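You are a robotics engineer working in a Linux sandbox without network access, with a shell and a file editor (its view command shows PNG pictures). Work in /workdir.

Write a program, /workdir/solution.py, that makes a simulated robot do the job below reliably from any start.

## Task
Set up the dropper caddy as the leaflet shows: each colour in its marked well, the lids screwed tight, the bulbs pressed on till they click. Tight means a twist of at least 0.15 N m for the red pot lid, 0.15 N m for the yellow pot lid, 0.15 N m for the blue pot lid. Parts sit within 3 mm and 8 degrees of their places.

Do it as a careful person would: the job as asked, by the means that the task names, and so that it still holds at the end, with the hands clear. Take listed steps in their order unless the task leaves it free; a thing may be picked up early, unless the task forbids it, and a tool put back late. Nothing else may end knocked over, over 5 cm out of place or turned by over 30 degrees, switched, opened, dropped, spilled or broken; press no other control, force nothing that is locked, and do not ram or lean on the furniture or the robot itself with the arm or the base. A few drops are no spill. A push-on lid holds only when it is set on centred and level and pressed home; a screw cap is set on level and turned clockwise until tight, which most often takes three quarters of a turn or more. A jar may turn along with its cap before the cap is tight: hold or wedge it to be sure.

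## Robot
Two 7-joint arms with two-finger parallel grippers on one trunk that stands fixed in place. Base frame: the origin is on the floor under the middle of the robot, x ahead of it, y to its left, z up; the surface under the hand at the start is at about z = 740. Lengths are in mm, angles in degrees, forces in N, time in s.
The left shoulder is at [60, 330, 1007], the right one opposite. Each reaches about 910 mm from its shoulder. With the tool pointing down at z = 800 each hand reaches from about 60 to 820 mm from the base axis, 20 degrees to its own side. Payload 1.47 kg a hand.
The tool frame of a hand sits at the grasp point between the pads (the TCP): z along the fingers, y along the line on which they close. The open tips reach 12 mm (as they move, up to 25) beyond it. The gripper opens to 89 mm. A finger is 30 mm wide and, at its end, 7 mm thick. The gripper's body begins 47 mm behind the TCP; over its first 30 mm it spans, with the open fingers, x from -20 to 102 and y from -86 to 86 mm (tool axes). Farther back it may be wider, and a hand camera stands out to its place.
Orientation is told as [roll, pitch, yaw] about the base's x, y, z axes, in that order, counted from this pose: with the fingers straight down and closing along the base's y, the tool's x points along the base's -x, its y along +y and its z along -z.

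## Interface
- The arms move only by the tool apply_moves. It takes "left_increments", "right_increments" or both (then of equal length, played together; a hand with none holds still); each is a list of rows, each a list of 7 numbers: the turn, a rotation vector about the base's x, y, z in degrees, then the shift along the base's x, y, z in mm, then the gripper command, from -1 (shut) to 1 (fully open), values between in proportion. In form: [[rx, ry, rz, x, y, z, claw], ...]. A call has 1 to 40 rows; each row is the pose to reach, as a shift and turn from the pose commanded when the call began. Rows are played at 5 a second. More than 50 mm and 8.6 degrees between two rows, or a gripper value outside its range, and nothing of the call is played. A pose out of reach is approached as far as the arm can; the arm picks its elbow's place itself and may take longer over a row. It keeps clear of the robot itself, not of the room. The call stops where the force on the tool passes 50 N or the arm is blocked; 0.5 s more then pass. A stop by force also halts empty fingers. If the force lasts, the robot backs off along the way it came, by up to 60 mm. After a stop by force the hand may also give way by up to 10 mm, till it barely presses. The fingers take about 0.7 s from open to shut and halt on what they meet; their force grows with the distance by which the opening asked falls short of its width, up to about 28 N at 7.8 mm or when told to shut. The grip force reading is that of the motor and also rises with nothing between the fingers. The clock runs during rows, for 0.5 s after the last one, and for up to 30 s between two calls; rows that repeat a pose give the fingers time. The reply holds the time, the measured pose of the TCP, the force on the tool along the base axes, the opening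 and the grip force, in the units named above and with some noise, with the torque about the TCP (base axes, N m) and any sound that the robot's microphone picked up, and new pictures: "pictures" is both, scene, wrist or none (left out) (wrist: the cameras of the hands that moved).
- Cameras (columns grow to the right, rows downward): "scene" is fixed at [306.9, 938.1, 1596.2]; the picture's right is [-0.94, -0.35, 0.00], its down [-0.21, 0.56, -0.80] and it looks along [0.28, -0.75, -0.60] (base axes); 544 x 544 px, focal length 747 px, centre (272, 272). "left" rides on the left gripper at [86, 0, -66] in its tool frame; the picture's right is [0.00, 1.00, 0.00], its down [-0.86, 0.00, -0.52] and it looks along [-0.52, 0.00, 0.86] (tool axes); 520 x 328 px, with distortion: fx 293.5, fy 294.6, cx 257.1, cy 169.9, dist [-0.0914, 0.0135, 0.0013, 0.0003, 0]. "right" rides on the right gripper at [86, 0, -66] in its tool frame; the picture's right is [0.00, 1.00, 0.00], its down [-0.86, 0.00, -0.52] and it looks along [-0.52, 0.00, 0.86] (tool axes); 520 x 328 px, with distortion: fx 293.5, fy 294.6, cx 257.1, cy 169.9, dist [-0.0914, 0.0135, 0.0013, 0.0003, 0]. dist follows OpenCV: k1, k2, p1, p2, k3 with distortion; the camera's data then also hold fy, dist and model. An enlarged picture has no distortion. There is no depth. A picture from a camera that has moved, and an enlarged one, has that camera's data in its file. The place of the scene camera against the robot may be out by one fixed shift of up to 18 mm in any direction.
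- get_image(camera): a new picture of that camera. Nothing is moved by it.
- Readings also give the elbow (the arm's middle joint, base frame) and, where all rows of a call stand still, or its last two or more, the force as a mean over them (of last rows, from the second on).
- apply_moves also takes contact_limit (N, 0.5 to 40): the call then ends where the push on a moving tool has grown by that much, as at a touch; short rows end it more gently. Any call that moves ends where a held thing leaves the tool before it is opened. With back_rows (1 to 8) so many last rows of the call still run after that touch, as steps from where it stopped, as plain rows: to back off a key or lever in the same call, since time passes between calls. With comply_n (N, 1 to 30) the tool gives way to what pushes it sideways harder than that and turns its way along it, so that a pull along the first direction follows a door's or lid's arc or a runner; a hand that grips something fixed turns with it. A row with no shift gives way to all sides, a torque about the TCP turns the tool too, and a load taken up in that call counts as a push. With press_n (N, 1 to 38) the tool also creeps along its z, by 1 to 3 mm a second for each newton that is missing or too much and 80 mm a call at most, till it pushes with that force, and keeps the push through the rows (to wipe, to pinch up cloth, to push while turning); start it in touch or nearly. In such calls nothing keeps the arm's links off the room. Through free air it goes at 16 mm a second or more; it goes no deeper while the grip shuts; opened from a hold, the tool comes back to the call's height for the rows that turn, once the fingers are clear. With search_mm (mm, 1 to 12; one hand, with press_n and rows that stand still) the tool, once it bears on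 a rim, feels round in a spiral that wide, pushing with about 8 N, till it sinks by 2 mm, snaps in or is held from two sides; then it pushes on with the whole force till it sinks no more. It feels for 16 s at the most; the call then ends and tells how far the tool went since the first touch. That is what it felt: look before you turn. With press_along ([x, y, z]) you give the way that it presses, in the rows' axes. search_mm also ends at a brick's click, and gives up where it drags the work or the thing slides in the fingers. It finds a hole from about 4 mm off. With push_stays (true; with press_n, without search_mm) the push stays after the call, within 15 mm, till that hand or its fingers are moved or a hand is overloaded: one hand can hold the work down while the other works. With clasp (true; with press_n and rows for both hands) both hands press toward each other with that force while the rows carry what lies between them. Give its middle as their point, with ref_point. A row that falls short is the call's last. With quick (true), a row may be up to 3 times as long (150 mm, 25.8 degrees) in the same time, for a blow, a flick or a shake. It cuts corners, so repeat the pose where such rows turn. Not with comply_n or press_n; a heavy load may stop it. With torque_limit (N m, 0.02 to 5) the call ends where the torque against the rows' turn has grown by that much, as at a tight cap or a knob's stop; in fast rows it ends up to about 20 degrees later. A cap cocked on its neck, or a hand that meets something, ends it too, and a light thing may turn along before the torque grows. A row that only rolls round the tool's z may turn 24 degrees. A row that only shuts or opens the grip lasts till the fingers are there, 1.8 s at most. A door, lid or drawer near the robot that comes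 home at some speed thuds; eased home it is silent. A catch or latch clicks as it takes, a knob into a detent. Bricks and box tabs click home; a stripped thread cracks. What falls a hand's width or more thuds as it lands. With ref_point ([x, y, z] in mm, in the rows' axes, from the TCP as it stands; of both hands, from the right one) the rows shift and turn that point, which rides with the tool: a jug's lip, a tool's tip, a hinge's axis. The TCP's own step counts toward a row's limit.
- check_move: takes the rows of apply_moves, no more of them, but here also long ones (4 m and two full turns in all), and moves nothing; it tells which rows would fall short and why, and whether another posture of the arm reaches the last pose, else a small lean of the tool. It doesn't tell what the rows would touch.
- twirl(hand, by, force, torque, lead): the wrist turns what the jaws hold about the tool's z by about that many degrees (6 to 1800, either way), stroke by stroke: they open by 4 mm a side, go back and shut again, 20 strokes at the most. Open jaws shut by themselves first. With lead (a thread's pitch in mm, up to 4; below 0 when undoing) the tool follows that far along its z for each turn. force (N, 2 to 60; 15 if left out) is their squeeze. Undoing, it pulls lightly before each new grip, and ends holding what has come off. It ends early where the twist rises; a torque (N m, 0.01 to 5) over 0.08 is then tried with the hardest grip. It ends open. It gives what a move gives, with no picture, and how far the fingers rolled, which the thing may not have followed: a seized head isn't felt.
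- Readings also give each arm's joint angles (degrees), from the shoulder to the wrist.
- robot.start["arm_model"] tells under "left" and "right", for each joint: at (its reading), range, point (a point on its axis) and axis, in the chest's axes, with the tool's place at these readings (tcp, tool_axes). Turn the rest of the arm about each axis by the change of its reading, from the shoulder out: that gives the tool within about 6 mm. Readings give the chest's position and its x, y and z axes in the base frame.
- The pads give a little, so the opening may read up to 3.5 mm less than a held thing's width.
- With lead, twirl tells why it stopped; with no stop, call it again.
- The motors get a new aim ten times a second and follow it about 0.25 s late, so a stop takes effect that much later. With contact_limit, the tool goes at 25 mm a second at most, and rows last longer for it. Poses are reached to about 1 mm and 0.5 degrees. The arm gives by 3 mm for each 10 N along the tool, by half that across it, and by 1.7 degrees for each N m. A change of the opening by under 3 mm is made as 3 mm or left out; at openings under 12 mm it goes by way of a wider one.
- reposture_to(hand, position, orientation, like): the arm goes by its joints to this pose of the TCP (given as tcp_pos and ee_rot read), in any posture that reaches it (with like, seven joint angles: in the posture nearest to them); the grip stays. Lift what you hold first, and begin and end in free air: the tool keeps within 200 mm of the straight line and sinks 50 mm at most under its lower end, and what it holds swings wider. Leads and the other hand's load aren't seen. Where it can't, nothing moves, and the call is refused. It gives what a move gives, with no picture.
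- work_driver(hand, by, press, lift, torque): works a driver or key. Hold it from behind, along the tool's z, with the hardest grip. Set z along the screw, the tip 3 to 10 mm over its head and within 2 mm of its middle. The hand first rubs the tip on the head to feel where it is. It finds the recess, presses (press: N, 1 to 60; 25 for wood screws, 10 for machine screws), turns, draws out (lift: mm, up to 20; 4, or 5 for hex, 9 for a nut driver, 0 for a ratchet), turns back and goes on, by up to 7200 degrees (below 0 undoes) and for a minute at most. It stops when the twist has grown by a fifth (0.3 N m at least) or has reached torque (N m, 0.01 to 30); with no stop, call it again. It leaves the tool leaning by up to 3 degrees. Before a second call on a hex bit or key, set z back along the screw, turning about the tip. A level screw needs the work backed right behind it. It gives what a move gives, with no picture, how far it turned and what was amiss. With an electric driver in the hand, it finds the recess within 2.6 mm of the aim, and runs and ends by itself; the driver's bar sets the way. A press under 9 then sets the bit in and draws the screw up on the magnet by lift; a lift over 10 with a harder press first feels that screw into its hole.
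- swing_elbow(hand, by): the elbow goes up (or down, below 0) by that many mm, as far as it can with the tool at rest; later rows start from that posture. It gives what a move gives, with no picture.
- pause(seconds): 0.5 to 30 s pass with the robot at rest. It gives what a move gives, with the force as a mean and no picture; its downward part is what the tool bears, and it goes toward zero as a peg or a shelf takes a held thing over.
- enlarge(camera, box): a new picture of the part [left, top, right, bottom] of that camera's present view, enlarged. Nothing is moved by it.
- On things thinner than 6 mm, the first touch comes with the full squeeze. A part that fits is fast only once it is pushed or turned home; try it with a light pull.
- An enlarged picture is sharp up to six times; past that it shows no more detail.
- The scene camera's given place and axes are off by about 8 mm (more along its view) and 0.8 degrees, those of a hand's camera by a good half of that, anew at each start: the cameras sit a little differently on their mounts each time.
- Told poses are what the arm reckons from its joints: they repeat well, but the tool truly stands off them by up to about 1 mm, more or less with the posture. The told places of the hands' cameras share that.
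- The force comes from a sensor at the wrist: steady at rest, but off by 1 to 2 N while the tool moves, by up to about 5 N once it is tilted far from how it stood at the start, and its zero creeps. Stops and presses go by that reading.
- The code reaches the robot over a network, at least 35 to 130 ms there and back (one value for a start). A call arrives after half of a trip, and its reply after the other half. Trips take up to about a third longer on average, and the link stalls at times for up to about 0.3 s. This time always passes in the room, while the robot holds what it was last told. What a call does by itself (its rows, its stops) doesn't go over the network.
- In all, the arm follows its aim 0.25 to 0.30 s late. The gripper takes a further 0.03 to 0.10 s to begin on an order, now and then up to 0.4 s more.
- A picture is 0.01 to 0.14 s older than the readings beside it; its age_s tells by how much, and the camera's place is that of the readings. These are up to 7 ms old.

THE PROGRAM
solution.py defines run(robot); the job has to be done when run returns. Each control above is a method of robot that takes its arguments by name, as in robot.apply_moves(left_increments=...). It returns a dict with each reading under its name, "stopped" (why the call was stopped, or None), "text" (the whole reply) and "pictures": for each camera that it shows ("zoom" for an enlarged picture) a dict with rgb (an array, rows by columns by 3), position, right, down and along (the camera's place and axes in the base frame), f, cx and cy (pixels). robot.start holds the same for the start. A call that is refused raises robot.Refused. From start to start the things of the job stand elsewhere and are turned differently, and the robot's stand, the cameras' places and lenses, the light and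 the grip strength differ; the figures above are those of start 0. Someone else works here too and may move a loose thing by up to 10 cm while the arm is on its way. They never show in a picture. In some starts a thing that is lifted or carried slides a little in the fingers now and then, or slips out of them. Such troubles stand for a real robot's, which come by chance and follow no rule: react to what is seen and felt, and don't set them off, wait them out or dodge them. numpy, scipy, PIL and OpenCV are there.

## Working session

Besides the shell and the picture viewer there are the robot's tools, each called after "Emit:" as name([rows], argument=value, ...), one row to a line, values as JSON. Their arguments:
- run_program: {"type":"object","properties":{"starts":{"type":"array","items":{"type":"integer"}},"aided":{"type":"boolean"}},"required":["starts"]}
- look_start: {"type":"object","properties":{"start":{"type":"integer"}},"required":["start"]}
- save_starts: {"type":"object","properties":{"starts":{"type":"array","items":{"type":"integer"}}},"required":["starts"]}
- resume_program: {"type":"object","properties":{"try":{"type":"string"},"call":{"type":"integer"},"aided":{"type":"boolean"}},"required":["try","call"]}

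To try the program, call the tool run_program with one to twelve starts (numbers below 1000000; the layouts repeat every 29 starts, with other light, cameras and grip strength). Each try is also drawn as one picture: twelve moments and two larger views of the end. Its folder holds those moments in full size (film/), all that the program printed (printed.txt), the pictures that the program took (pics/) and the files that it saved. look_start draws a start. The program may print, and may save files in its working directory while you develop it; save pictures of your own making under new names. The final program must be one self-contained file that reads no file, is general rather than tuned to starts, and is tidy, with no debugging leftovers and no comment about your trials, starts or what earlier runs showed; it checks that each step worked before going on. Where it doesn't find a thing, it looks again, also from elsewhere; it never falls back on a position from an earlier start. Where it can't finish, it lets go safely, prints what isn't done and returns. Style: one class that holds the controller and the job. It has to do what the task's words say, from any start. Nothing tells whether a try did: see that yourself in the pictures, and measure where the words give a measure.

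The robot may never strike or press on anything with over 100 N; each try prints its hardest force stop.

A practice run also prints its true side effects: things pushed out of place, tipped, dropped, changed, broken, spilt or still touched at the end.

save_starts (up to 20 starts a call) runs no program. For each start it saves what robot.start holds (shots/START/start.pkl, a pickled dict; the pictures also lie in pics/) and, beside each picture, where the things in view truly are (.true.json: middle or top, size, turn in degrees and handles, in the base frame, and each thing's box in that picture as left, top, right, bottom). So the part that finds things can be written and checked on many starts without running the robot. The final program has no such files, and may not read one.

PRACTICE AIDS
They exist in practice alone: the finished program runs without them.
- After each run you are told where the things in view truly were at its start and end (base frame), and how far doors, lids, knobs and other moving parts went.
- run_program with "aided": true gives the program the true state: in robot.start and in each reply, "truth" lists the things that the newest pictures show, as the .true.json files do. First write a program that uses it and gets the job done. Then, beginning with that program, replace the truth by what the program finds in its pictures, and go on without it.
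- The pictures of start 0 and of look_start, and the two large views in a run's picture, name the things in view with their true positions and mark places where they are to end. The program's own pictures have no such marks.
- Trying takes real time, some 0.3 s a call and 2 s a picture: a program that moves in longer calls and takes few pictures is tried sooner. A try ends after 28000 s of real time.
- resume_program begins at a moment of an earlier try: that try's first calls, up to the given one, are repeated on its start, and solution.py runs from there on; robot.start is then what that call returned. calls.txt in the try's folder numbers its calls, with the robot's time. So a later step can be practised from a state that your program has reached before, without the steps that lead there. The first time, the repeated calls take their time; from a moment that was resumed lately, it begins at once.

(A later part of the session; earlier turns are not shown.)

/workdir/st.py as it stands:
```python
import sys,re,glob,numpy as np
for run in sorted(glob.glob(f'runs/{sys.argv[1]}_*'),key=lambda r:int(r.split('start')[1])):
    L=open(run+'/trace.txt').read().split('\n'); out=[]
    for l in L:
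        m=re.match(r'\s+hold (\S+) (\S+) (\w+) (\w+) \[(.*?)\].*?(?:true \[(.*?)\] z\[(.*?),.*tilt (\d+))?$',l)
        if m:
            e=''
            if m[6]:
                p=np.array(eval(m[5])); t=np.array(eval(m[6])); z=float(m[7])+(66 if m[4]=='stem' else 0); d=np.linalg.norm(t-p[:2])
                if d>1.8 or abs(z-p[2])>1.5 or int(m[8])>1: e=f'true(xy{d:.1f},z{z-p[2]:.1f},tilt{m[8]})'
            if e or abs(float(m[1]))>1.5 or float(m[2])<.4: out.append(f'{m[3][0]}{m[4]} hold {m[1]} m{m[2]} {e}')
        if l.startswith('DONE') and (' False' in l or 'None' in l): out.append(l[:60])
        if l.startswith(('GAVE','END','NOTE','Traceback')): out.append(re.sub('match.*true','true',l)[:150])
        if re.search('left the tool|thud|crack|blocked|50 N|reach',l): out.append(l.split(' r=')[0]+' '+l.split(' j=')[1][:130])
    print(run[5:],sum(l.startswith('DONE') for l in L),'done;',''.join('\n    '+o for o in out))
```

Emit:
run_program(starts=[0,3,8,13,18,19], aided=true)

```text
start 0: the program ran to its end; ended at 550 s after 321 calls; force stops 0; side effects: none; picture: runs/019_start0/film.png
truly, at the start (base frame, mm): dropper caddy base middle [711.0, -8.0, 756.0], turned -8.0 degrees; red dye pot middle [613.0, 311.0, 779.0], turned -71.0 degrees; red dropper stem middle [761.0, -300.0, 796.0], turned -90.0 degrees; yellow dye pot middle [700.0, 335.0, 779.0], turned -81.0 degrees; yellow dropper stem middle [761.0, -238.0, 796.0], turned -90.0 degrees; blue dye pot middle [526.0, 288.0, 779.0], turned -72.0 degrees; blue dropper stem middle [761.0, -176.0, 796.0], turned -90.0 degrees; red pot lid middle [723.0, 249.0, 756.0], turned -75.0 degrees; red dropper bulb middle [585.0, -238.0, 769.0], turned -90.0 degrees; yellow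 pot lid middle [549.0, 203.0, 756.0], turned -75.0 degrees; yellow dropper bulb middle [650.0, -193.0, 769.0], turned -90.0 degrees; blue pot lid middle [636.0, 226.0, 756.0], turned -75.0 degrees; blue dropper bulb middle [650.0, -283.0, 769.0], turned -90.0 degrees; pot tray middle [624.0, 270.0, 750.0], turned -75.0 degrees; yellow dough bead middle [619.0, -413.0, 762.0], turned -82.0 degrees; dropper tray middle [675.0, -238.0, 777.0], turned -90.0 degrees
truly, at the end (base frame, mm): dropper caddy base middle [561.0, -7.0, 756.0], turned -7.0 degrees; red dye pot middle [479.0, 14.0, 786.0], turned -97.0 degrees; red dropper stem middle [479.0, 14.0, 809.0], turned -69.0 degrees; yellow dye pot middle [563.0, 3.0, 786.0], turned -97.0 degrees; yellow dropper stem middle [564.0, 3.0, 809.0], turned -65.0 degrees; blue dye pot middle [647.0, -9.0, 786.0], turned -97.0 degrees; blue dropper stem middle [761.0, -176.0, 796.0], turned -90.0 degrees; red pot lid middle [479.0, 14.0, 818.0], turned -67.0 degrees; red dropper bulb middle [479.0, 14.0, 867.0], turned -61.0 degrees; yellow pot lid middle [563.0, 3.0, 818.0], turned 91.0 degrees; yellow dropper bulb middle [564.0, 3.0, 867.0], turned -100.0 degrees; blue pot lid middle [692.0, 227.0, 756.0], turned -76.0 degrees; blue dropper bulb middle [650.0, -283.0, 769.0], turned -90.0 degrees; blue dough bead middle [614.0, -496.0, 762.0], turned -129.0 degrees; yellow dough bead middle [619.0, -413.0, 762.0], turned -82.0 degrees; blue dough bead middle [693.0, -498.0, 762.0], turned 12.0 degrees
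Not done: blue lid, blue stem, blue bulb

start 3: the program ran to its end; ended at 454 s after 262 calls; force stops 0; side effects: none; picture: runs/019_start3/film.png
truly, at the start (base frame, mm): dropper caddy base middle [494.0, 102.0, 756.0], turned -159.0 degrees; red dye pot middle [614.0, 377.0, 779.0], turned -90.0 degrees; red dropper stem middle [617.0, -174.0, 796.0], turned -89.0 degrees; yellow dye pot middle [704.0, 371.0, 779.0], turned -100.0 degrees; yellow dropper stem middle [616.0, -112.0, 796.0], turned -89.0 degrees; blue dye pot middle [524.0, 383.0, 779.0], turned -91.0 degrees; blue dropper stem middle [615.0, -50.0, 796.0], turned -89.0 degrees; red pot lid middle [698.0, 283.0, 756.0], turned -94.0 degrees; red dropper bulb middle [440.0, -116.0, 769.0], turned -89.0 degrees; yellow pot lid middle [518.0, 295.0, 756.0], turned -94.0 degrees; yellow dropper bulb middle [504.0, -70.0, 769.0], turned -89.0 degrees; blue pot lid middle [608.0, 289.0, 756.0], turned -94.0 degrees; blue dropper bulb middle [506.0, -160.0, 769.0], turned -89.0 degrees; dropper tray middle [530.0, -114.0, 777.0], turned -89.0 degrees; yellow dough bead middle [519.0, -313.0, 762.0], turned -82.0 degrees; pot tray middle [611.0, 334.0, 750.0], turned -94.0 degrees
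truly, at the end (base frame, mm): dropper caddy base middle [493.0, 104.0, 756.0], turned -160.0 degrees; red dye pot middle [577.0, 123.0, 786.0], turned -70.0 degrees; red dropper stem middle [578.0, 123.0, 809.0], turned -63.0 degrees; yellow dye pot middle [497.0, 95.0, 786.0], turned -70.0 degrees; yellow dropper stem middle [497.0, 95.0, 809.0], turned -66.0 degrees; blue dye pot middle [619.0, 392.0, 767.0], turned 3.0 degrees; blue dropper stem middle [615.0, -51.0, 796.0], turned -89.0 degrees; red pot lid middle [577.0, 123.0, 818.0], turned 97.0 degrees; red dropper bulb middle [578.0, 123.0, 867.0], turned -83.0 degrees; yellow pot lid middle [497.0, 95.0, 818.0], turned 61.0 degrees; yellow dropper bulb middle [497.0, 95.0, 867.0], turned -90.0 degrees; blue pot lid middle [608.0, 289.0, 756.0], turned -94.0 degrees; blue dropper bulb middle [506.0, -160.0, 769.0], turned -89.0 degrees; blue dough bead middle [514.0, -396.0, 762.0], turned -129.0 degrees; yellow dough bead middle [519.0, -313.0, 762.0], turned -82.0 degrees; blue dough bead middle [593.0, -398.0, 762.0], turned 12.0 degrees
Not done: blue pot, blue lid, blue stem, blue bulb

start 8: the program ran to its end; ended at 489 s after 291 calls; force stops 0; side effects: none; picture: runs/019_start8/film.png
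truly, at the start (base frame, mm): dropper caddy base middle [588.0, 138.0, 756.0], turned 3.0 degrees; red dye pot middle [668.0, 377.0, 779.0], turned -91.0 degrees; red dropper stem middle [677.0, -177.0, 796.0], turned -85.0 degrees; yellow dye pot middle [758.0, 369.0, 779.0], turned -101.0 degrees; yellow dropper stem middle [673.0, -115.0, 796.0], turned -85.0 degrees; blue dye pot middle [579.0, 385.0, 779.0], turned -92.0 degrees; blue dropper stem middle [668.0, -53.0, 796.0], turned -85.0 degrees; red pot lid middle [750.0, 281.0, 756.0], turned -95.0 degrees; red dropper bulb middle [497.0, -129.0, 769.0], turned -85.0 degrees; yellow pot lid middle [571.0, 297.0, 756.0], turned -95.0 degrees; yellow dropper bulb middle [558.0, -79.0, 769.0], turned -85.0 degrees; blue pot lid middle [660.0, 289.0, 756.0], turned -95.0 degrees; blue dropper bulb middle [565.0, -169.0, 769.0], turned -85.0 degrees; pot tray middle [665.0, 334.0, 750.0], turned -95.0 degrees; dropper tray middle [587.0, -122.0, 777.0], turned -85.0 degrees; yellow dough bead middle [568.0, -313.0, 762.0], turned -82.0 degrees
truly, at the end (base frame, mm): dropper caddy base middle [498.0, 89.0, 756.0], turned 1.0 degrees; red dye pot middle [539.0, 188.0, 767.0], turned 4.0 degrees; red dropper stem middle [677.0, -177.0, 796.0], turned -85.0 degrees; yellow dye pot middle [498.0, 99.0, 786.0], turned -91.0 degrees; yellow dropper stem middle [608.0, -145.0, 753.0], turned -86.0 degrees; blue dye pot middle [583.0, 100.0, 786.0], turned -90.0 degrees; blue dropper stem middle [583.0, 100.0, 809.0], turned -70.0 degrees; red pot lid middle [741.0, 235.0, 756.0], turned -84.0 degrees; red dropper bulb middle [497.0, -129.0, 769.0], turned -85.0 degrees; yellow pot lid middle [498.0, 99.0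, 818.0], turned 14.0 degrees; yellow dropper bulb middle [558.0, -80.0, 769.0], turned -86.0 degrees; blue pot lid middle [583.0, 100.0, 818.0], turned 81.0 degrees; blue dropper bulb middle [583.0, 100.0, 867.0], turned -64.0 degrees; bead tray middle [678.0, -355.0, 750.0], turned -90.0 degrees; pot tray middle [646.0, 270.0, 750.0], turned -84.0 degrees
Not done: red pot, red lid, red stem, yellow stem, red bulb, yellow bulb

start 13: the program ran to its end; ended at 546 s after 326 calls; force stops 0; side effects: none; picture: runs/019_start13/film.png
truly, at the start (base frame, mm): dropper caddy base middle [586.0, 175.0, 756.0], turned -3.0 degrees; red dye pot middle [669.0, 432.0, 779.0], turned -88.0 degrees; red dropper stem middle [753.0, -178.0, 796.0], turned -85.0 degrees; yellow dye pot middle [759.0, 428.0, 779.0], turned -98.0 degrees; yellow dropper stem middle [748.0, -117.0, 796.0], turned -85.0 degrees; blue dye pot middle [579.0, 435.0, 779.0], turned -89.0 degrees; blue dropper stem middle [742.0, -55.0, 796.0], turned -85.0 degrees; red pot lid middle [755.0, 340.0, 756.0], turned -92.0 degrees; red dropper bulb middle [572.0, -133.0, 769.0], turned -85.0 degrees; yellow pot lid middle [575.0, 347.0, 756.0], turned -92.0 degrees; yellow dropper bulb middle [633.0, -82.0, 769.0], turned -85.0 degrees; blue pot lid middle [665.0, 344.0, 756.0], turned -92.0 degrees; blue dropper bulb middle [641.0, -172.0, 769.0], turned -85.0 degrees; blue dough bead middle [564.0, -396.0, 762.0], turned -129.0 degrees; counting frame base middle [633.0, -630.0, 758.0], turned -90.0 degrees; blue dough bead middle [643.0, -398.0, 762.0], turned 12.0 degrees
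truly, at the end (base frame, mm): dropper caddy base middle [496.0, 96.0, 756.0], turned -3.0 degrees; red dye pot middle [412.0, 111.0, 786.0], turned -93.0 degrees; red dropper stem middle [412.0, 111.0, 809.0], turned -45.0 degrees; yellow dye pot middle [496.0, 106.0, 786.0], turned -93.0 degrees; yellow dropper stem middle [750.0, -116.0, 796.0], turned -85.0 degrees; blue dye pot middle [582.0, 101.0, 786.0], turned -95.0 degrees; blue dropper stem middle [695.0, -36.0, 763.0], turned 1.0 degrees; red pot lid middle [412.0, 111.0, 818.0], turned -107.0 degrees; red dropper bulb middle [412.0, 111.0, 867.0], turned -53.0 degrees; yellow pot lid middle [553.0, 259.0, 751.0], turned 90.0 degrees; yellow dropper bulb middle [636.0, -80.0, 769.0], turned -85.0 degrees; blue pot lid middle [582.0, 101.0, 818.0], turned 66.0 degrees; blue dropper bulb middle [644.0, -170.0, 769.0], turned -85.0 degrees; green dough bead middle [642.0, -315.0, 762.0], turned -176.0 degrees; pot tray middle [667.0, 389.0, 750.0], turned -92.0 degrees; bead tray middle [678.0, -355.0, 750.0], turned -90.0 degrees
Not done: yellow lid, yellow stem, blue stem, yellow bulb, blue bulb

start 18: the program ran to its end; ended at 496 s after 314 calls; force stops 0; side effects: none; picture: runs/019_start18/film.png
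truly, at the start (base frame, mm): dropper caddy base middle [623.0, -14.0, 756.0], turned -100.0 degrees; red dye pot middle [524.0, 306.0, 779.0], turned -83.0 degrees; red dropper stem middle [714.0, -337.0, 796.0], turned -90.0 degrees; yellow dye pot middle [614.0, 311.0, 779.0], turned -93.0 degrees; yellow dropper stem middle [714.0, -275.0, 796.0], turned -90.0 degrees; blue dye pot middle [434.0, 302.0, 779.0], turned -84.0 degrees; blue dropper stem middle [714.0, -213.0, 796.0], turned -90.0 degrees; red pot lid middle [618.0, 223.0, 756.0], turned -87.0 degrees; red dropper bulb middle [538.0, -275.0, 769.0], turned -90.0 degrees; yellow pot lid middle [438.0, 214.0, 756.0], turned -87.0 degrees; yellow dropper bulb middle [603.0, -230.0, 769.0], turned -90.0 degrees; blue pot lid middle [528.0, 218.0, 756.0], turned -87.0 degrees; blue dropper bulb middle [603.0, -320.0, 769.0], turned -90.0 degrees; pot tray middle [526.0, 263.0, 750.0], turned -87.0 degrees; dropper tray middle [628.0, -275.0, 777.0], turned -90.0 degrees; yellow dough bead middle [519.0, -463.0, 762.0], turned -82.0 degrees
truly, at the end (base frame, mm): dropper caddy base middle [571.0, -3.0, 756.0], turned -100.0 degrees; red dye pot middle [597.0, 79.0, 786.0], turned -100.0 degrees; red dropper stem middle [598.0, 79.0, 809.0], turned -53.0 degrees; yellow dye pot middle [591.0, 199.0, 774.0], turned 93.0 degrees; yellow dropper stem middle [714.0, -275.0, 796.0], turned -90.0 degrees; blue dye pot middle [566.0, -89.0, 786.0], turned -100.0 degrees; blue dropper stem middle [567.0, -89.0, 809.0], turned -58.0 degrees; red pot lid middle [597.0, 79.0, 818.0], turned 12.0 degrees; red dropper bulb middle [598.0, 79.0, 867.0], turned -61.0 degrees; yellow pot lid middle [438.0,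 214.0, 756.0], turned -87.0 degrees; yellow dropper bulb middle [603.0, -230.0, 769.0], turned -90.0 degrees; blue pot lid middle [566.0, -89.0, 818.0], turned 71.0 degrees; blue dropper bulb middle [567.0, -89.0, 867.0], turned -52.0 degrees; yellow dough bead middle [519.0, -463.0, 762.0], turned -82.0 degrees; blue dough bead middle [515.0, -546.0, 762.0], turned -129.0 degrees; green dough bead middle [592.0, -465.0, 762.0], turned -176.0 degrees
Not done: yellow pot, yellow lid, yellow stem, yellow bulb

start 19: the program ran to its end; ended at 582 s after 395 calls; force stops 0; side effects: none; picture: runs/019_start19/film.png
truly, at the start (base frame, mm): dropper caddy base middle [549.0, 18.0, 756.0], turned 167.0 degrees; red dye pot middle [599.0, 300.0, 779.0], turned -91.0 degrees; red dropper stem middle [652.0, -311.0, 796.0], turned -97.0 degrees; yellow dye pot middle [689.0, 292.0, 779.0], turned -101.0 degrees; yellow dropper stem middle [660.0, -249.0, 796.0], turned -97.0 degrees; blue dye pot middle [510.0, 307.0, 779.0], turned -92.0 degrees; blue dropper stem middle [667.0, -187.0, 796.0], turned -97.0 degrees; red pot lid middle [682.0, 205.0, 756.0], turned -95.0 degrees; red dropper bulb middle [485.0, -228.0, 769.0], turned -97.0 degrees; yellow pot lid middle [502.0, 220.0, 756.0], turned -95.0 degrees; yellow dropper bulb middle [555.0, -191.0, 769.0], turned -97.0 degrees; blue pot lid middle [592.0, 212.0, 756.0], turned -95.0 degrees; blue dropper bulb middle [544.0, -280.0, 769.0], turned -97.0 degrees; blue dough bead middle [515.0, -546.0, 762.0], turned -129.0 degrees; counting frame base middle [583.0, -780.0, 758.0], turned -90.0 degrees; pot tray middle [596.0, 257.0, 750.0], turned -95.0 degrees
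truly, at the end (base frame, mm): dropper caddy base middle [549.0, 19.0, 756.0], turned 166.0 degrees; red dye pot middle [630.0, -10.0, 786.0], turned -104.0 degrees; red dropper stem middle [631.0, -10.0, 809.0], turned -70.0 degrees; yellow dye pot middle [602.0, 269.0, 767.0], turned -147.0 degrees; yellow dropper stem middle [660.0, -249.0, 796.0], turned -97.0 degrees; blue dye pot middle [465.0, 29.0, 786.0], turned -104.0 degrees; blue dropper stem middle [667.0, -187.0, 796.0], turned -97.0 degrees; red pot lid middle [630.0, -10.0, 818.0], turned -23.0 degrees; red dropper bulb middle [631.0, -10.0, 867.0], turned -63.0 degrees; yellow pot lid middle [502.0, 220.0, 756.0], turned -95.0 degrees; yellow dropper bulb middle [555.0, -191.0, 769.0], turned -97.0 degrees; blue pot lid middle [768.0, 45.0, 762.0], turned 161.0 degrees; blue dropper bulb middle [544.0, -280.0, 769.0], turned -97.0 degrees; bead tray middle [628.0, -505.0, 750.0], turned -90.0 degrees; red dough bead middle [665.0, -461.0, 762.0], turned 90.0 degrees; pot tray middle [596.0, 257.0, 750.0], turned -95.0 degrees
Not done: yellow pot, yellow lid, blue lid, yellow stem, blue stem, yellow bulb, blue bulb
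```

```bash
cd /workdir && python3 st.py 019 | sed 's/ (.\(pot\|lid\|stem\|bulb\).,/ (\1/' | cut -c1-170 | awk '!(/NOTE failed/)' | uniq -c
```

```text
      1 019_start0 9 done; 
      1     NOTE dropped pot blue [590. 129. 809.]
      1     NOTE insert failed blue pot [590.4, 128.8, 808.8] yaw 18.4 tilt 0.0 true [590.0, 130.0] z[740.0, 808.0] yaw -69.0 tilt 0
      1     NOTE look (pot 'blue') True blue pot [590.7, 129.6, 742.1] yaw 20.7 tilt 0.0 true [590.0, 130.0] z[740.0, 808.0] yaw -69.0 tilt 0
      1     bpot hold 0.0 m1 true(xy1.4,z-2.2,tilt0)
      1     NOTE dropped lid red [657. 188. 856.]
      1     NOTE insert failed red lid [656.8, 187.6, 855.9] yaw -6.8 tilt 0.2 true [663.0, 323.0] z[745.0, 767.0] yaw -114.0 tilt 0
      1     NOTE look (lid 'red') True red lid [664.2, 322.9, 745.0] yaw -1.8 tilt 0.0 true [663.0, 323.0] z[745.0, 767.0] yaw -114.0 tilt 0
      1     NOTE look (lid 'blue') True blue lid [693.1, 226.5, 745.0] yaw 3.9 tilt 0.0 true [692.0, 227.0] z[745.0, 767.0] yaw -77.0 tilt 0
      1     NOTE look (lid 'blue') True blue lid [693.0, 226.6, 745.0] yaw -3.4 tilt 0.0 true [692.0, 227.0] z[745.0, 767.0] yaw -77.0 tilt 0
      1     NOTE look (lid 'blue') True blue lid [693.1, 226.7, 745.0] yaw -2.0 tilt 0.0 true [692.0, 227.0] z[745.0, 767.0] yaw -77.0 tilt 0
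      1     #240 apply r t=424.9 p=[511.8, -25.3, 959.9] [48, 9, -12, 110, -4, 53, 36]  heard: thud
      1     NOTE dropped stem red [513. -25. 931.]
      1     NOTE insert failed red stem [512.8, -25.2, 930.6] yaw 2.4 tilt 0.0 true [526.0, 25.0] z[761.0, 799.0] yaw -19.0 tilt 83
      1     NOTE look (stem 'red') True red stem [531.9, 44.3, 783.5] yaw 70.2 tilt 80.2 true [526.0, 25.0] z[761.0, 799.0] yaw -19.0 tilt 83
      1     rstem hold 0.0 m1 true(xy0.2,z-2.7,tilt3)
      1     ybulb hold 0.0 m1 true(xy2.4,z0.7,tilt0)
      1 019_start3 8 done; 
      1     #57 apply l t=103.0 p=[519.0, 368.3, 897.1] [8, 3, -12, 126, 1, 51, -5]  heard: thud
      1     NOTE dropped pot blue [518. 368. 844.]
      1     NOTE insert failed blue pot [518.4, 368.5, 844.1] yaw -0.2 tilt 0.3 true [619.0, 392.0] z[745.0, 789.0] yaw 1.0 tilt 90
      1     NOTE look (pot 'blue') True blue pot [584.9, 390.3, 766.2] yaw 14.2 tilt 87.5 true [619.0, 392.0] z[745.0, 789.0] yaw 1.0 tilt 90
      1     NOTE look (pot 'blue') True blue pot [585.1, 390.2, 767.0] yaw 37.0 tilt 89.6 true [619.0, 392.0] z[745.0, 789.0] yaw 3.0 tilt 90
      1     NOTE look (pot 'blue') True blue pot [585.0, 390.4, 767.3] yaw 89.6 tilt 90.0 true [619.0, 392.0] z[745.0, 789.0] yaw 3.0 tilt 90
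      1     #210 apply r t=378.6 p=[463.1, -77.1, 937.9] [18, -4, 14, 129, 0, 45, 2]  heard: thud
      1     NOTE dropped bulb red [464. -77. 892.]
      1     NOTE insert failed red bulb [463.5, -77.0, 891.8] yaw 29.6 tilt 0.0 true [464.0, -76.0] z[745.0, 794.0] yaw -108.0 tilt 0
      1     NOTE look (bulb 'red') True red bulb [464.0, -75.8, 745.0] yaw -3.9 tilt 0.0 true [464.0, -76.0] z[745.0, 794.0] yaw -108.0 tilt 0
      1 019_start8 6 done; 
      1     NOTE dropped pot red [556. 253. 837.]
      1     NOTE insert failed red pot [555.6, 252.8, 836.9] yaw -0.6 tilt 0.0 true [556.0, 280.0] z[744.0, 819.0] yaw -121.0 tilt 62
      1     NOTE look (pot 'red') True red pot [546.3, 248.4, 770.7] yaw 56.5 tilt 73.6 true [556.0, 280.0] z[744.0, 819.0] yaw -121.0 tilt 62
      1     NOTE look (pot 'red') True red pot [545.9, 248.4, 770.8] yaw 57.7 tilt 74.0 true [556.0, 280.0] z[744.0, 819.0] yaw -121.0 tilt 62
      1     NOTE look (pot 'red') True red pot [546.0, 248.6, 770.7] yaw 57.0 tilt 73.8 true [556.0, 280.0] z[744.0, 819.0] yaw -121.0 tilt 62
      1     NOTE look (lid 'yellow') True yellow lid [566.1, 233.3, 745.0] yaw 0.7 tilt 0.0 true [566.0, 233.0] z[745.0, 767.0] yaw -86.0 tilt 0
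      1     NOTE dropped stem yellow [655. -94. 931.]
      1     NOTE insert failed yellow stem [655.5, -94.5, 930.8] yaw 19.2 tilt 0.1 true [608.0, -145.0] z[734.0, 773.0] yaw -86.0 tilt 83
      1     NOTE look (stem 'yellow') True yellow stem [588.6, -145.4, 755.4] yaw 179.1 tilt 81.7 true [608.0, -145.0] z[734.0, 773.0] yaw -86.0 tilt 83
      1     NOTE look (stem 'yellow') True yellow stem [588.5, -145.4, 756.1] yaw 180.0 tilt 83.6 true [608.0, -145.0] z[734.0, 773.0] yaw -86.0 tilt 83
      1     NOTE look (stem 'yellow') True yellow stem [588.8, -145.3, 755.4] yaw 174.9 tilt 83.2 true [608.0, -145.0] z[734.0, 773.0] yaw -86.0 tilt 83
      1 019_start13 7 done; 
      1     NOTE dropped pot blue [581. 219. 808.]
      1     NOTE insert failed blue pot [580.7, 219.2, 808.5] yaw 0.9 tilt 0.1 true [582.0, 219.0] z[740.0, 808.0] yaw -89.0 tilt 0
      1     NOTE look (pot 'blue') True blue pot [580.9, 219.7, 740.8] yaw 0.9 tilt 0.0 true [582.0, 219.0] z[740.0, 808.0] yaw -89.0 tilt 0
      1     rlid hold 0.0 m1 true(xy2.1,z-0.4,tilt0)
      1     NOTE dropped lid yellow [553. 281. 856.]
      1     NOTE insert failed yellow lid [552.6, 281.0, 855.8] yaw 2.5 tilt 0.0 true [553.0, 259.0] z[740.0, 762.0] yaw 90.0 tilt 180
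      1     NOTE look (lid 'yellow') True yellow lid [551.9, 260.2, 748.7] yaw -8.0 tilt 0.0 true [553.0, 259.0] z[740.0, 762.0] yaw 90.0 tilt 180
      1     NOTE look (lid 'yellow') True yellow lid [552.0, 259.9, 749.3] yaw 2.6 tilt 0.0 true [553.0, 259.0] z[740.0, 762.0] yaw 90.0 tilt 180
      1     NOTE look (lid 'yellow') True yellow lid [552.1, 260.0, 748.9] yaw 2.2 tilt 0.0 true [553.0, 259.0] z[740.0, 762.0] yaw 90.0 tilt 180
      1     #252 apply r t=438.1 p=[700.7, -16.9, 961.6] [35, 36, -10, 75, -2, 51, 22]  heard: thud
      1     NOTE dropped stem blue [703. -17. 931.]
      1     NOTE insert failed blue stem [702.8, -16.7, 931.0] yaw 6.8 tilt 0.0 true [692.0, -37.0] z[737.0, 790.0] yaw 2.0 tilt 105
      1     NOTE look (stem 'blue') True blue stem [687.2, -68.5, 754.7] yaw 82.3 tilt 73.6 true [692.0, -37.0] z[737.0, 790.0] yaw 2.0 tilt 105
      1     NOTE look (stem 'blue') True blue stem [689.0, -67.9, 754.8] yaw 90.2 tilt 73.5 true [693.0, -36.0] z[737.0, 790.0] yaw 1.0 tilt 105
      1     NOTE look (stem 'blue') True blue stem [689.3, -67.8, 754.5] yaw 87.4 tilt 73.6 true [694.0, -36.0] z[737.0, 790.0] yaw 1.0 tilt 105
      1 019_start18 8 done; 
      1     NOTE dropped pot yellow [597. 141. 845.]
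      1     NOTE insert failed yellow pot [596.7, 140.7, 844.5] yaw -2.7 tilt 0.0 true [598.0, 190.0] z[739.0, 813.0] yaw 93.0 tilt 112
      1     NOTE look (pot 'yellow') True yellow pot [600.4, 176.7, 746.7] yaw 67.5 tilt 11.8 true [598.0, 190.0] z[739.0, 813.0] yaw 93.0 tilt 112
      1     NOTE look (pot 'yellow') True yellow pot [584.2, 162.0, 791.1] yaw -85.9 tilt 111.6 true [598.0, 190.0] z[739.0, 813.0] yaw 93.0 tilt 112
      1     NOTE look (pot 'yellow') True yellow pot [600.6, 177.4, 747.2] yaw -21.9 tilt 11.8 true [598.0, 191.0] z[739.0, 813.0] yaw 93.0 tilt 112
      1     NOTE look (lid 'red') True red lid [622.2, 233.7, 745.0] yaw -0.7 tilt 0.0 true [622.0, 234.0] z[745.0, 767.0] yaw -92.0 tilt 0
      1 019_start19 5 done; 
      1     NOTE dropped pot yellow [661. 238. 808.]
      1     NOTE insert failed yellow pot [661.4, 238.2, 808.3] yaw -9.9 tilt 0.0 true [601.0, 271.0] z[745.0, 789.0] yaw -148.0 tilt 90
      1     NOTE look (pot 'yellow') True yellow pot [619.3, 242.4, 769.5] yaw 40.2 tilt 89.9 true [601.0, 271.0] z[745.0, 789.0] yaw -148.0 tilt 90
      1     NOTE look ('caddy', None) True  caddy [549.1, 18.6, 772.0] yaw 167.3 tilt 0.0 true [549.0, 18.0] z[740.0, 772.0] yaw 167.0 tilt 0
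      1     NOTE insert failed yellow pot [473.4, 15.8, 982.5] yaw 0.3 tilt 52.2 true [503.0, 16.0] z[953.0, 1034.0] yaw 90.0 tilt 39
      1     NOTE look ('caddy', None) True  caddy [549.0, 18.3, 772.0] yaw 167.3 tilt 0.0 true [549.0, 18.0] z[740.0, 772.0] yaw 167.0 tilt 0
      1     NOTE insert failed yellow pot [472.5, 17.2, 982.2] yaw 0.1 tilt 52.2 true [502.0, 17.0] z[953.0, 1034.0] yaw 90.0 tilt 39
      1     NOTE look ('caddy', None) True  caddy [549.1, 18.3, 772.0] yaw 167.2 tilt 0.0 true [549.0, 18.0] z[740.0, 772.0] yaw 167.0 tilt 0
      1     NOTE insert failed yellow pot [472.8, 17.2, 982.3] yaw -0.0 tilt 52.4 true [502.0, 17.0] z[953.0, 1034.0] yaw 90.0 tilt 39
      1     NOTE look (pot 'yellow') True yellow pot [620.3, 241.1, 769.3] yaw 156.2 tilt 89.2 true [602.0, 270.0] z[745.0, 789.0] yaw -147.0 tilt 90
      1     NOTE look ('caddy', None) True  caddy [548.8, 18.4, 772.0] yaw 167.3 tilt 0.0 true [549.0, 18.0] z[740.0, 772.0] yaw 167.0 tilt 0
      1     NOTE insert failed yellow pot [473.5, 15.5, 982.4] yaw 0.2 tilt 52.0 true [501.0, 15.0] z[962.0, 1038.0] yaw 91.0 tilt 53
      1     NOTE look ('caddy', None) True  caddy [549.0, 18.3, 772.0] yaw 167.2 tilt 0.0 true [549.0, 18.0] z[740.0, 772.0] yaw 167.0 tilt 0
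      1     NOTE insert failed yellow pot [472.4, 16.9, 982.2] yaw -0.1 tilt 52.4 true [500.0, 17.0] z[962.0, 1038.0] yaw 90.0 tilt 53
      1     NOTE look ('caddy', None) True  caddy [548.9, 18.3, 772.0] yaw 167.2 tilt 0.0 true [549.0, 18.0] z[740.0, 772.0] yaw 167.0 tilt 0
      1     NOTE insert failed yellow pot [473.1, 18.1, 982.1] yaw 0.1 tilt 51.9 true [501.0, 18.0] z[962.0, 1038.0] yaw 90.0 tilt 53
      1     NOTE look (pot 'yellow') True yellow pot [620.5, 241.0, 769.3] yaw 119.2 tilt 89.2 true [602.0, 270.0] z[745.0, 789.0] yaw -148.0 tilt 90
      1     NOTE look ('caddy', None) True  caddy [549.0, 18.6, 772.0] yaw 167.3 tilt 0.0 true [549.0, 18.0] z[740.0, 772.0] yaw 167.0 tilt 0
      1     NOTE insert failed yellow pot [473.8, 15.3, 981.6] yaw 0.1 tilt 52.1 true [501.0, 15.0] z[962.0, 1038.0] yaw 90.0 tilt 53
      1     NOTE look ('caddy', None) True  caddy [549.1, 18.2, 772.0] yaw 167.3 tilt 0.0 true [549.0, 18.0] z[740.0, 772.0] yaw 167.0 tilt 0
      1     NOTE insert failed yellow pot [473.1, 17.8, 981.7] yaw -0.0 tilt 52.0 true [501.0, 18.0] z[962.0, 1038.0] yaw 90.0 tilt 53
      1     NOTE look ('caddy', None) True  caddy [549.1, 18.3, 772.0] yaw 167.2 tilt 0.0 true [549.0, 18.0] z[740.0, 772.0] yaw 167.0 tilt 0
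      1     NOTE insert failed yellow pot [473.8, 17.7, 981.8] yaw 0.1 tilt 51.9 true [502.0, 18.0] z[962.0, 1038.0] yaw 90.0 tilt 52
      1     NOTE look (lid 'blue') True blue lid [591.5, 209.9, 745.0] yaw 5.6 tilt 0.0 true [591.0, 210.0] z[745.0, 767.0] yaw -95.0 tilt 0
      1     NOTE dropped lid blue [554. 156. 856.]
      1     NOTE insert failed blue lid [553.9, 156.1, 856.1] yaw 62.3 tilt 0.4 true [768.0, 45.0] z[731.0, 792.0] yaw 161.0 tilt 90
      2     NOTE look (lid 'blue') False 
      1     #360 apply r t=533.3 p=[510.5, -189.3, 936.4] [-7, 2, 25, 120, -1, 58, 5]  heard: thud
      1     NOTE dropped bulb red [ 510. -189.  892.]
      1     NOTE insert failed red bulb [509.6, -189.4, 892.0] yaw 13.1 tilt 0.4 true [510.0, -189.0] z[745.0, 794.0] yaw -74.0 tilt 0
      1     NOTE look (bulb 'red') True red bulb [509.9, -188.9, 745.0] yaw -3.0 tilt 0.0 true [510.0, -189.0] z[745.0, 794.0] yaw -74.0 tilt 0
```

```bash
cd /workdir && f(){ awk "/$2/{c++} c==$3{print; n++; if(n>=$4) exit}" runs/019_start$1/trace.txt | sed 's/ T=\[[^]]*\]//; s/ seen/ s/' | cut -c1-235; echo; }; f 0 "NOTE look .'lid', 'blue" 1 9; f 3 "NOTE look .'pot', 'blue" 1 10;  f 8 "NOTE look .'stem" 1 8; f 13 "NOTE look .'lid" 1 9; f 19 "NOTE look .'pot" 1 14
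```

```text
NOTE look ('lid', 'blue') True blue lid [693.1, 226.5, 745.0] yaw 3.9 tilt 0.0 match 1.00 s 0.74 true [692.0, 227.0] z[745.0, 767.0] yaw -77.0 tilt 0
   plan [ 0. -9.] [ -0. -30.]
#205 apply l t=372.0 p=[693.1, 226.8, 827.1] r=[0.0, 0.0, 170.8] F=[0.87, -0.14, -0.35] w=64.9 g=0.0 j=[1, 42, 11, 80, -9, 58, 5]  
#206 snap left view 66
   fit blue lid [692.1, 227.0, 745.0] yaw 3.9 tilt 0.0 match 0.97 s 1.00 true [692.0, 227.0] z[745.0, 767.0] yaw -77.0 tilt 0
#207 apply l t=375.1 p=[692.8, 226.6, 780.0] r=[0.1, 0.0, 170.8] F=[0.5, 0.0, 0.6] w=64.4 g=0.1 j=[2, 46, 10, 82, -9, 53, 5] {'contact_limit': 5} stopped in row 12 (left hand): TOUCH; 's line, as far along as the tool got
#208 apply l t=376.1 p=[693.1, 226.1, 827.4] r=[0.0, 0.0, 170.8] F=[0.2, -0.5, -0.3] w=64.9 g=0.0 j=[2, 42, 11, 80, -8, 58, 5]  
NOTE failed ('lid', 'blue') False
INSTALL lid blue call 208

NOTE look ('pot', 'blue') True blue pot [584.9, 390.3, 766.2] yaw 14.2 tilt 87.5 match 0.83 s 0.67 true [619.0, 392.0] z[745.0, 789.0] yaw 1.0 tilt 90
   plan [70.  3.] [ -7. -70.]
#71 apply l t=120.7 p=[636.3, 392.5, 834.4] r=[-0.1, -17.9, -177.1] F=[0.3, 0.1, -0.1] w=66.0 g=0.0 j=[1, 45, -10, 73, 6, 81, -6]  
#72 snap left view 30
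   fit blue pot [585.0, 390.2, 766.2] yaw 14.8 tilt 87.5 match 0.95 s 1.00 true [619.0, 392.0] z[745.0, 789.0] yaw 1.0 tilt 90
#73 apply l t=124.1 p=[635.8, 392.7, 782.9] r=[0.1, -17.2, -176.6] F=[0.3, 0.2, 0.7] w=66.4 g=0.2 j=[1, 48, -10, 76, 6, 74, -6] {'contact_limit': 5} stopped in row 13 (left hand): TOUCH; 's line, as far along as the tool got
#74 apply l t=125.2 p=[636.1, 392.3, 834.8] r=[0.2, -17.2, -176.7] F=[0.6, 0.3, -0.4] w=66.0 g=0.0 j=[1, 44, -10, 74, 6, 80, -6]  
NOTE failed ('pot', 'blue') False
INSTALL pot blue call 74
LOOK ('pot', 'blue')

NOTE look ('stem', 'yellow') True yellow stem [588.6, -145.4, 755.4] yaw 179.1 tilt 81.7 match 0.85 s 0.24 true [608.0, -145.0] z[734.0, 773.0] yaw -86.0 tilt 83
   plan [  70. -180.] [-0. 44.]
#220 apply r t=370.7 p=[566.3, -145.7, 832.2] r=[-0.2, -11.5, 0.1] F=[0.2, -0.2, -0.3] w=42.8 g=0.0 j=[44, 19, -24, 122, 6, 30, -162]  
#221 snap right view 84
   fit yellow stem [588.1, -145.5, 755.4] yaw 178.9 tilt 81.7 match 0.97 s 0.85 true [608.0, -145.0] z[734.0, 773.0] yaw -86.0 tilt 83
#222 apply r t=372.5 p=[565.7, -145.2, 819.3] r=[0.2, -11.5, 0.0] F=[0.1, -0.1, 0.0] w=42.5 g=0.1 j=[43, 20, -22, 123, 7, 28, -163] {'contact_limit': 5} stopped in row 6 (right hand): TOUCH; 's line, as far along as the tool got
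#223 apply r t=373.3 p=[565.1, -145.5, 833.1] r=[0.2, -11.5, 0.0] F=[0.0, 0.1, -0.1] w=42.8 g=0.1 j=[44, 18, -23, 123, 6, 30, -162]  
NOTE failed ('stem', 'yellow') False

NOTE look ('lid', 'yellow') True yellow lid [551.9, 260.2, 748.7] yaw -8.0 tilt 0.0 match 1.00 s 1.00 true [553.0, 259.0] z[740.0, 762.0] yaw 90.0 tilt 180
   plan [ 0. -8.] [ -0. -27.]
#165 apply l t=291.5 p=[551.9, 260.3, 831.3] r=[0.0, 0.0, 171.9] F=[0.1, -0.2, 0.1] w=65.2 g=0.0 j=[5, 16, 3, 121, -1, 43, 1]  
#166 snap left view 56
   fit yellow lid [553.3, 260.0, 748.7] yaw -8.0 tilt 0.0 match 0.89 s 1.00 true [553.0, 259.0] z[740.0, 762.0] yaw 90.0 tilt 180
#167 apply l t=294.9 p=[553.3, 260.1, 779.3] r=[-0.1, 0.0, 171.9] F=[0.4, -0.7, 1.4] w=65.2 g=0.2 j=[5, 22, 3, 122, -2, 36, 1] {'contact_limit': 5} stopped in row 13 (left hand): TOUCH; 's line, as far along as the tool got
#168 apply l t=295.9 p=[552.2, 259.9, 831.9] r=[0.0, 0.1, 171.9] F=[0.1, -0.5, 0.6] w=65.2 g=0.0 j=[5, 16, 3, 121, -1, 43, 1]  
NOTE failed ('lid', 'yellow') False
INSTALL lid yellow call 168

NOTE look ('pot', 'yellow') True yellow pot [619.3, 242.4, 769.5] yaw 40.2 tilt 89.9 match 0.87 s 0.45 true [601.0, 271.0] z[745.0, 789.0] yaw -148.0 tilt 90
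   plan [ 80. 122.] [ -1. 347.]
#56 apply l t=98.3 p=[593.5, 282.7, 836.3] r=[0.0, -10.2, -57.5] F=[0.3, -0.1, -0.1] w=66.0 g=0.0 j=[-10, 19, 14, 118, 6, 38, 120]  
#57 snap left view 23
   fit yellow pot [618.7, 243.3, 769.5] yaw 40.2 tilt 89.9 match 0.96 s 1.00 true [601.0, 271.0] z[745.0, 789.0] yaw -148.0 tilt 90
#58 apply l t=101.6 p=[593.2, 283.9, 780.8] r=[-0.2, -9.8, -57.5] F=[0.1, 0.4, -0.3] w=66.0 g=0.1 j=[-11, 26, 14, 119, 4, 30, 121] {'contact_limit': 5} 
#59 snap left view 24
   fit yellow pot [618.6, 242.6, 769.5] yaw 39.4 tilt 89.9 match 0.94 s 0.83 true [601.0, 271.0] z[745.0, 789.0] yaw -148.0 tilt 90
#60 apply l t=103.8 p=[593.0, 283.4, 780.9] r=[0.2, -9.6, -57.6] F=[0.11, 0.17, -0.27] w=43.9 g=28.1 j=[-11, 26, 14, 119, 4, 30, 121]  
#61 apply l t=111.8 p=[536.0, 10.4, 855.6] r=[4.8, 80.1, 171.4] F=[0.2, 0.2, -0.7] w=43.9 g=27.2 j=[20, 24, 23, 137, -147, 66, 162]  
#62 snap left view 25
   fit  caddy [548.1, 20.1, 772.0] yaw 166.7 tilt 0.0 match 1.00 s 0.03 true [549.0, 18.0] z[740.0, 772.0] yaw 167.0 tilt 0
LOOK ('caddy', None)
#63 apply l t=115.5 p=[504.5, 15.7, 1021.0] r=[-0.2, 28.1, 180.0] F=[0.0, 0.35, -0.56] w=43.9 g=27.9 j=[20, -2, 20, 118, -25, 45, 56]  
```

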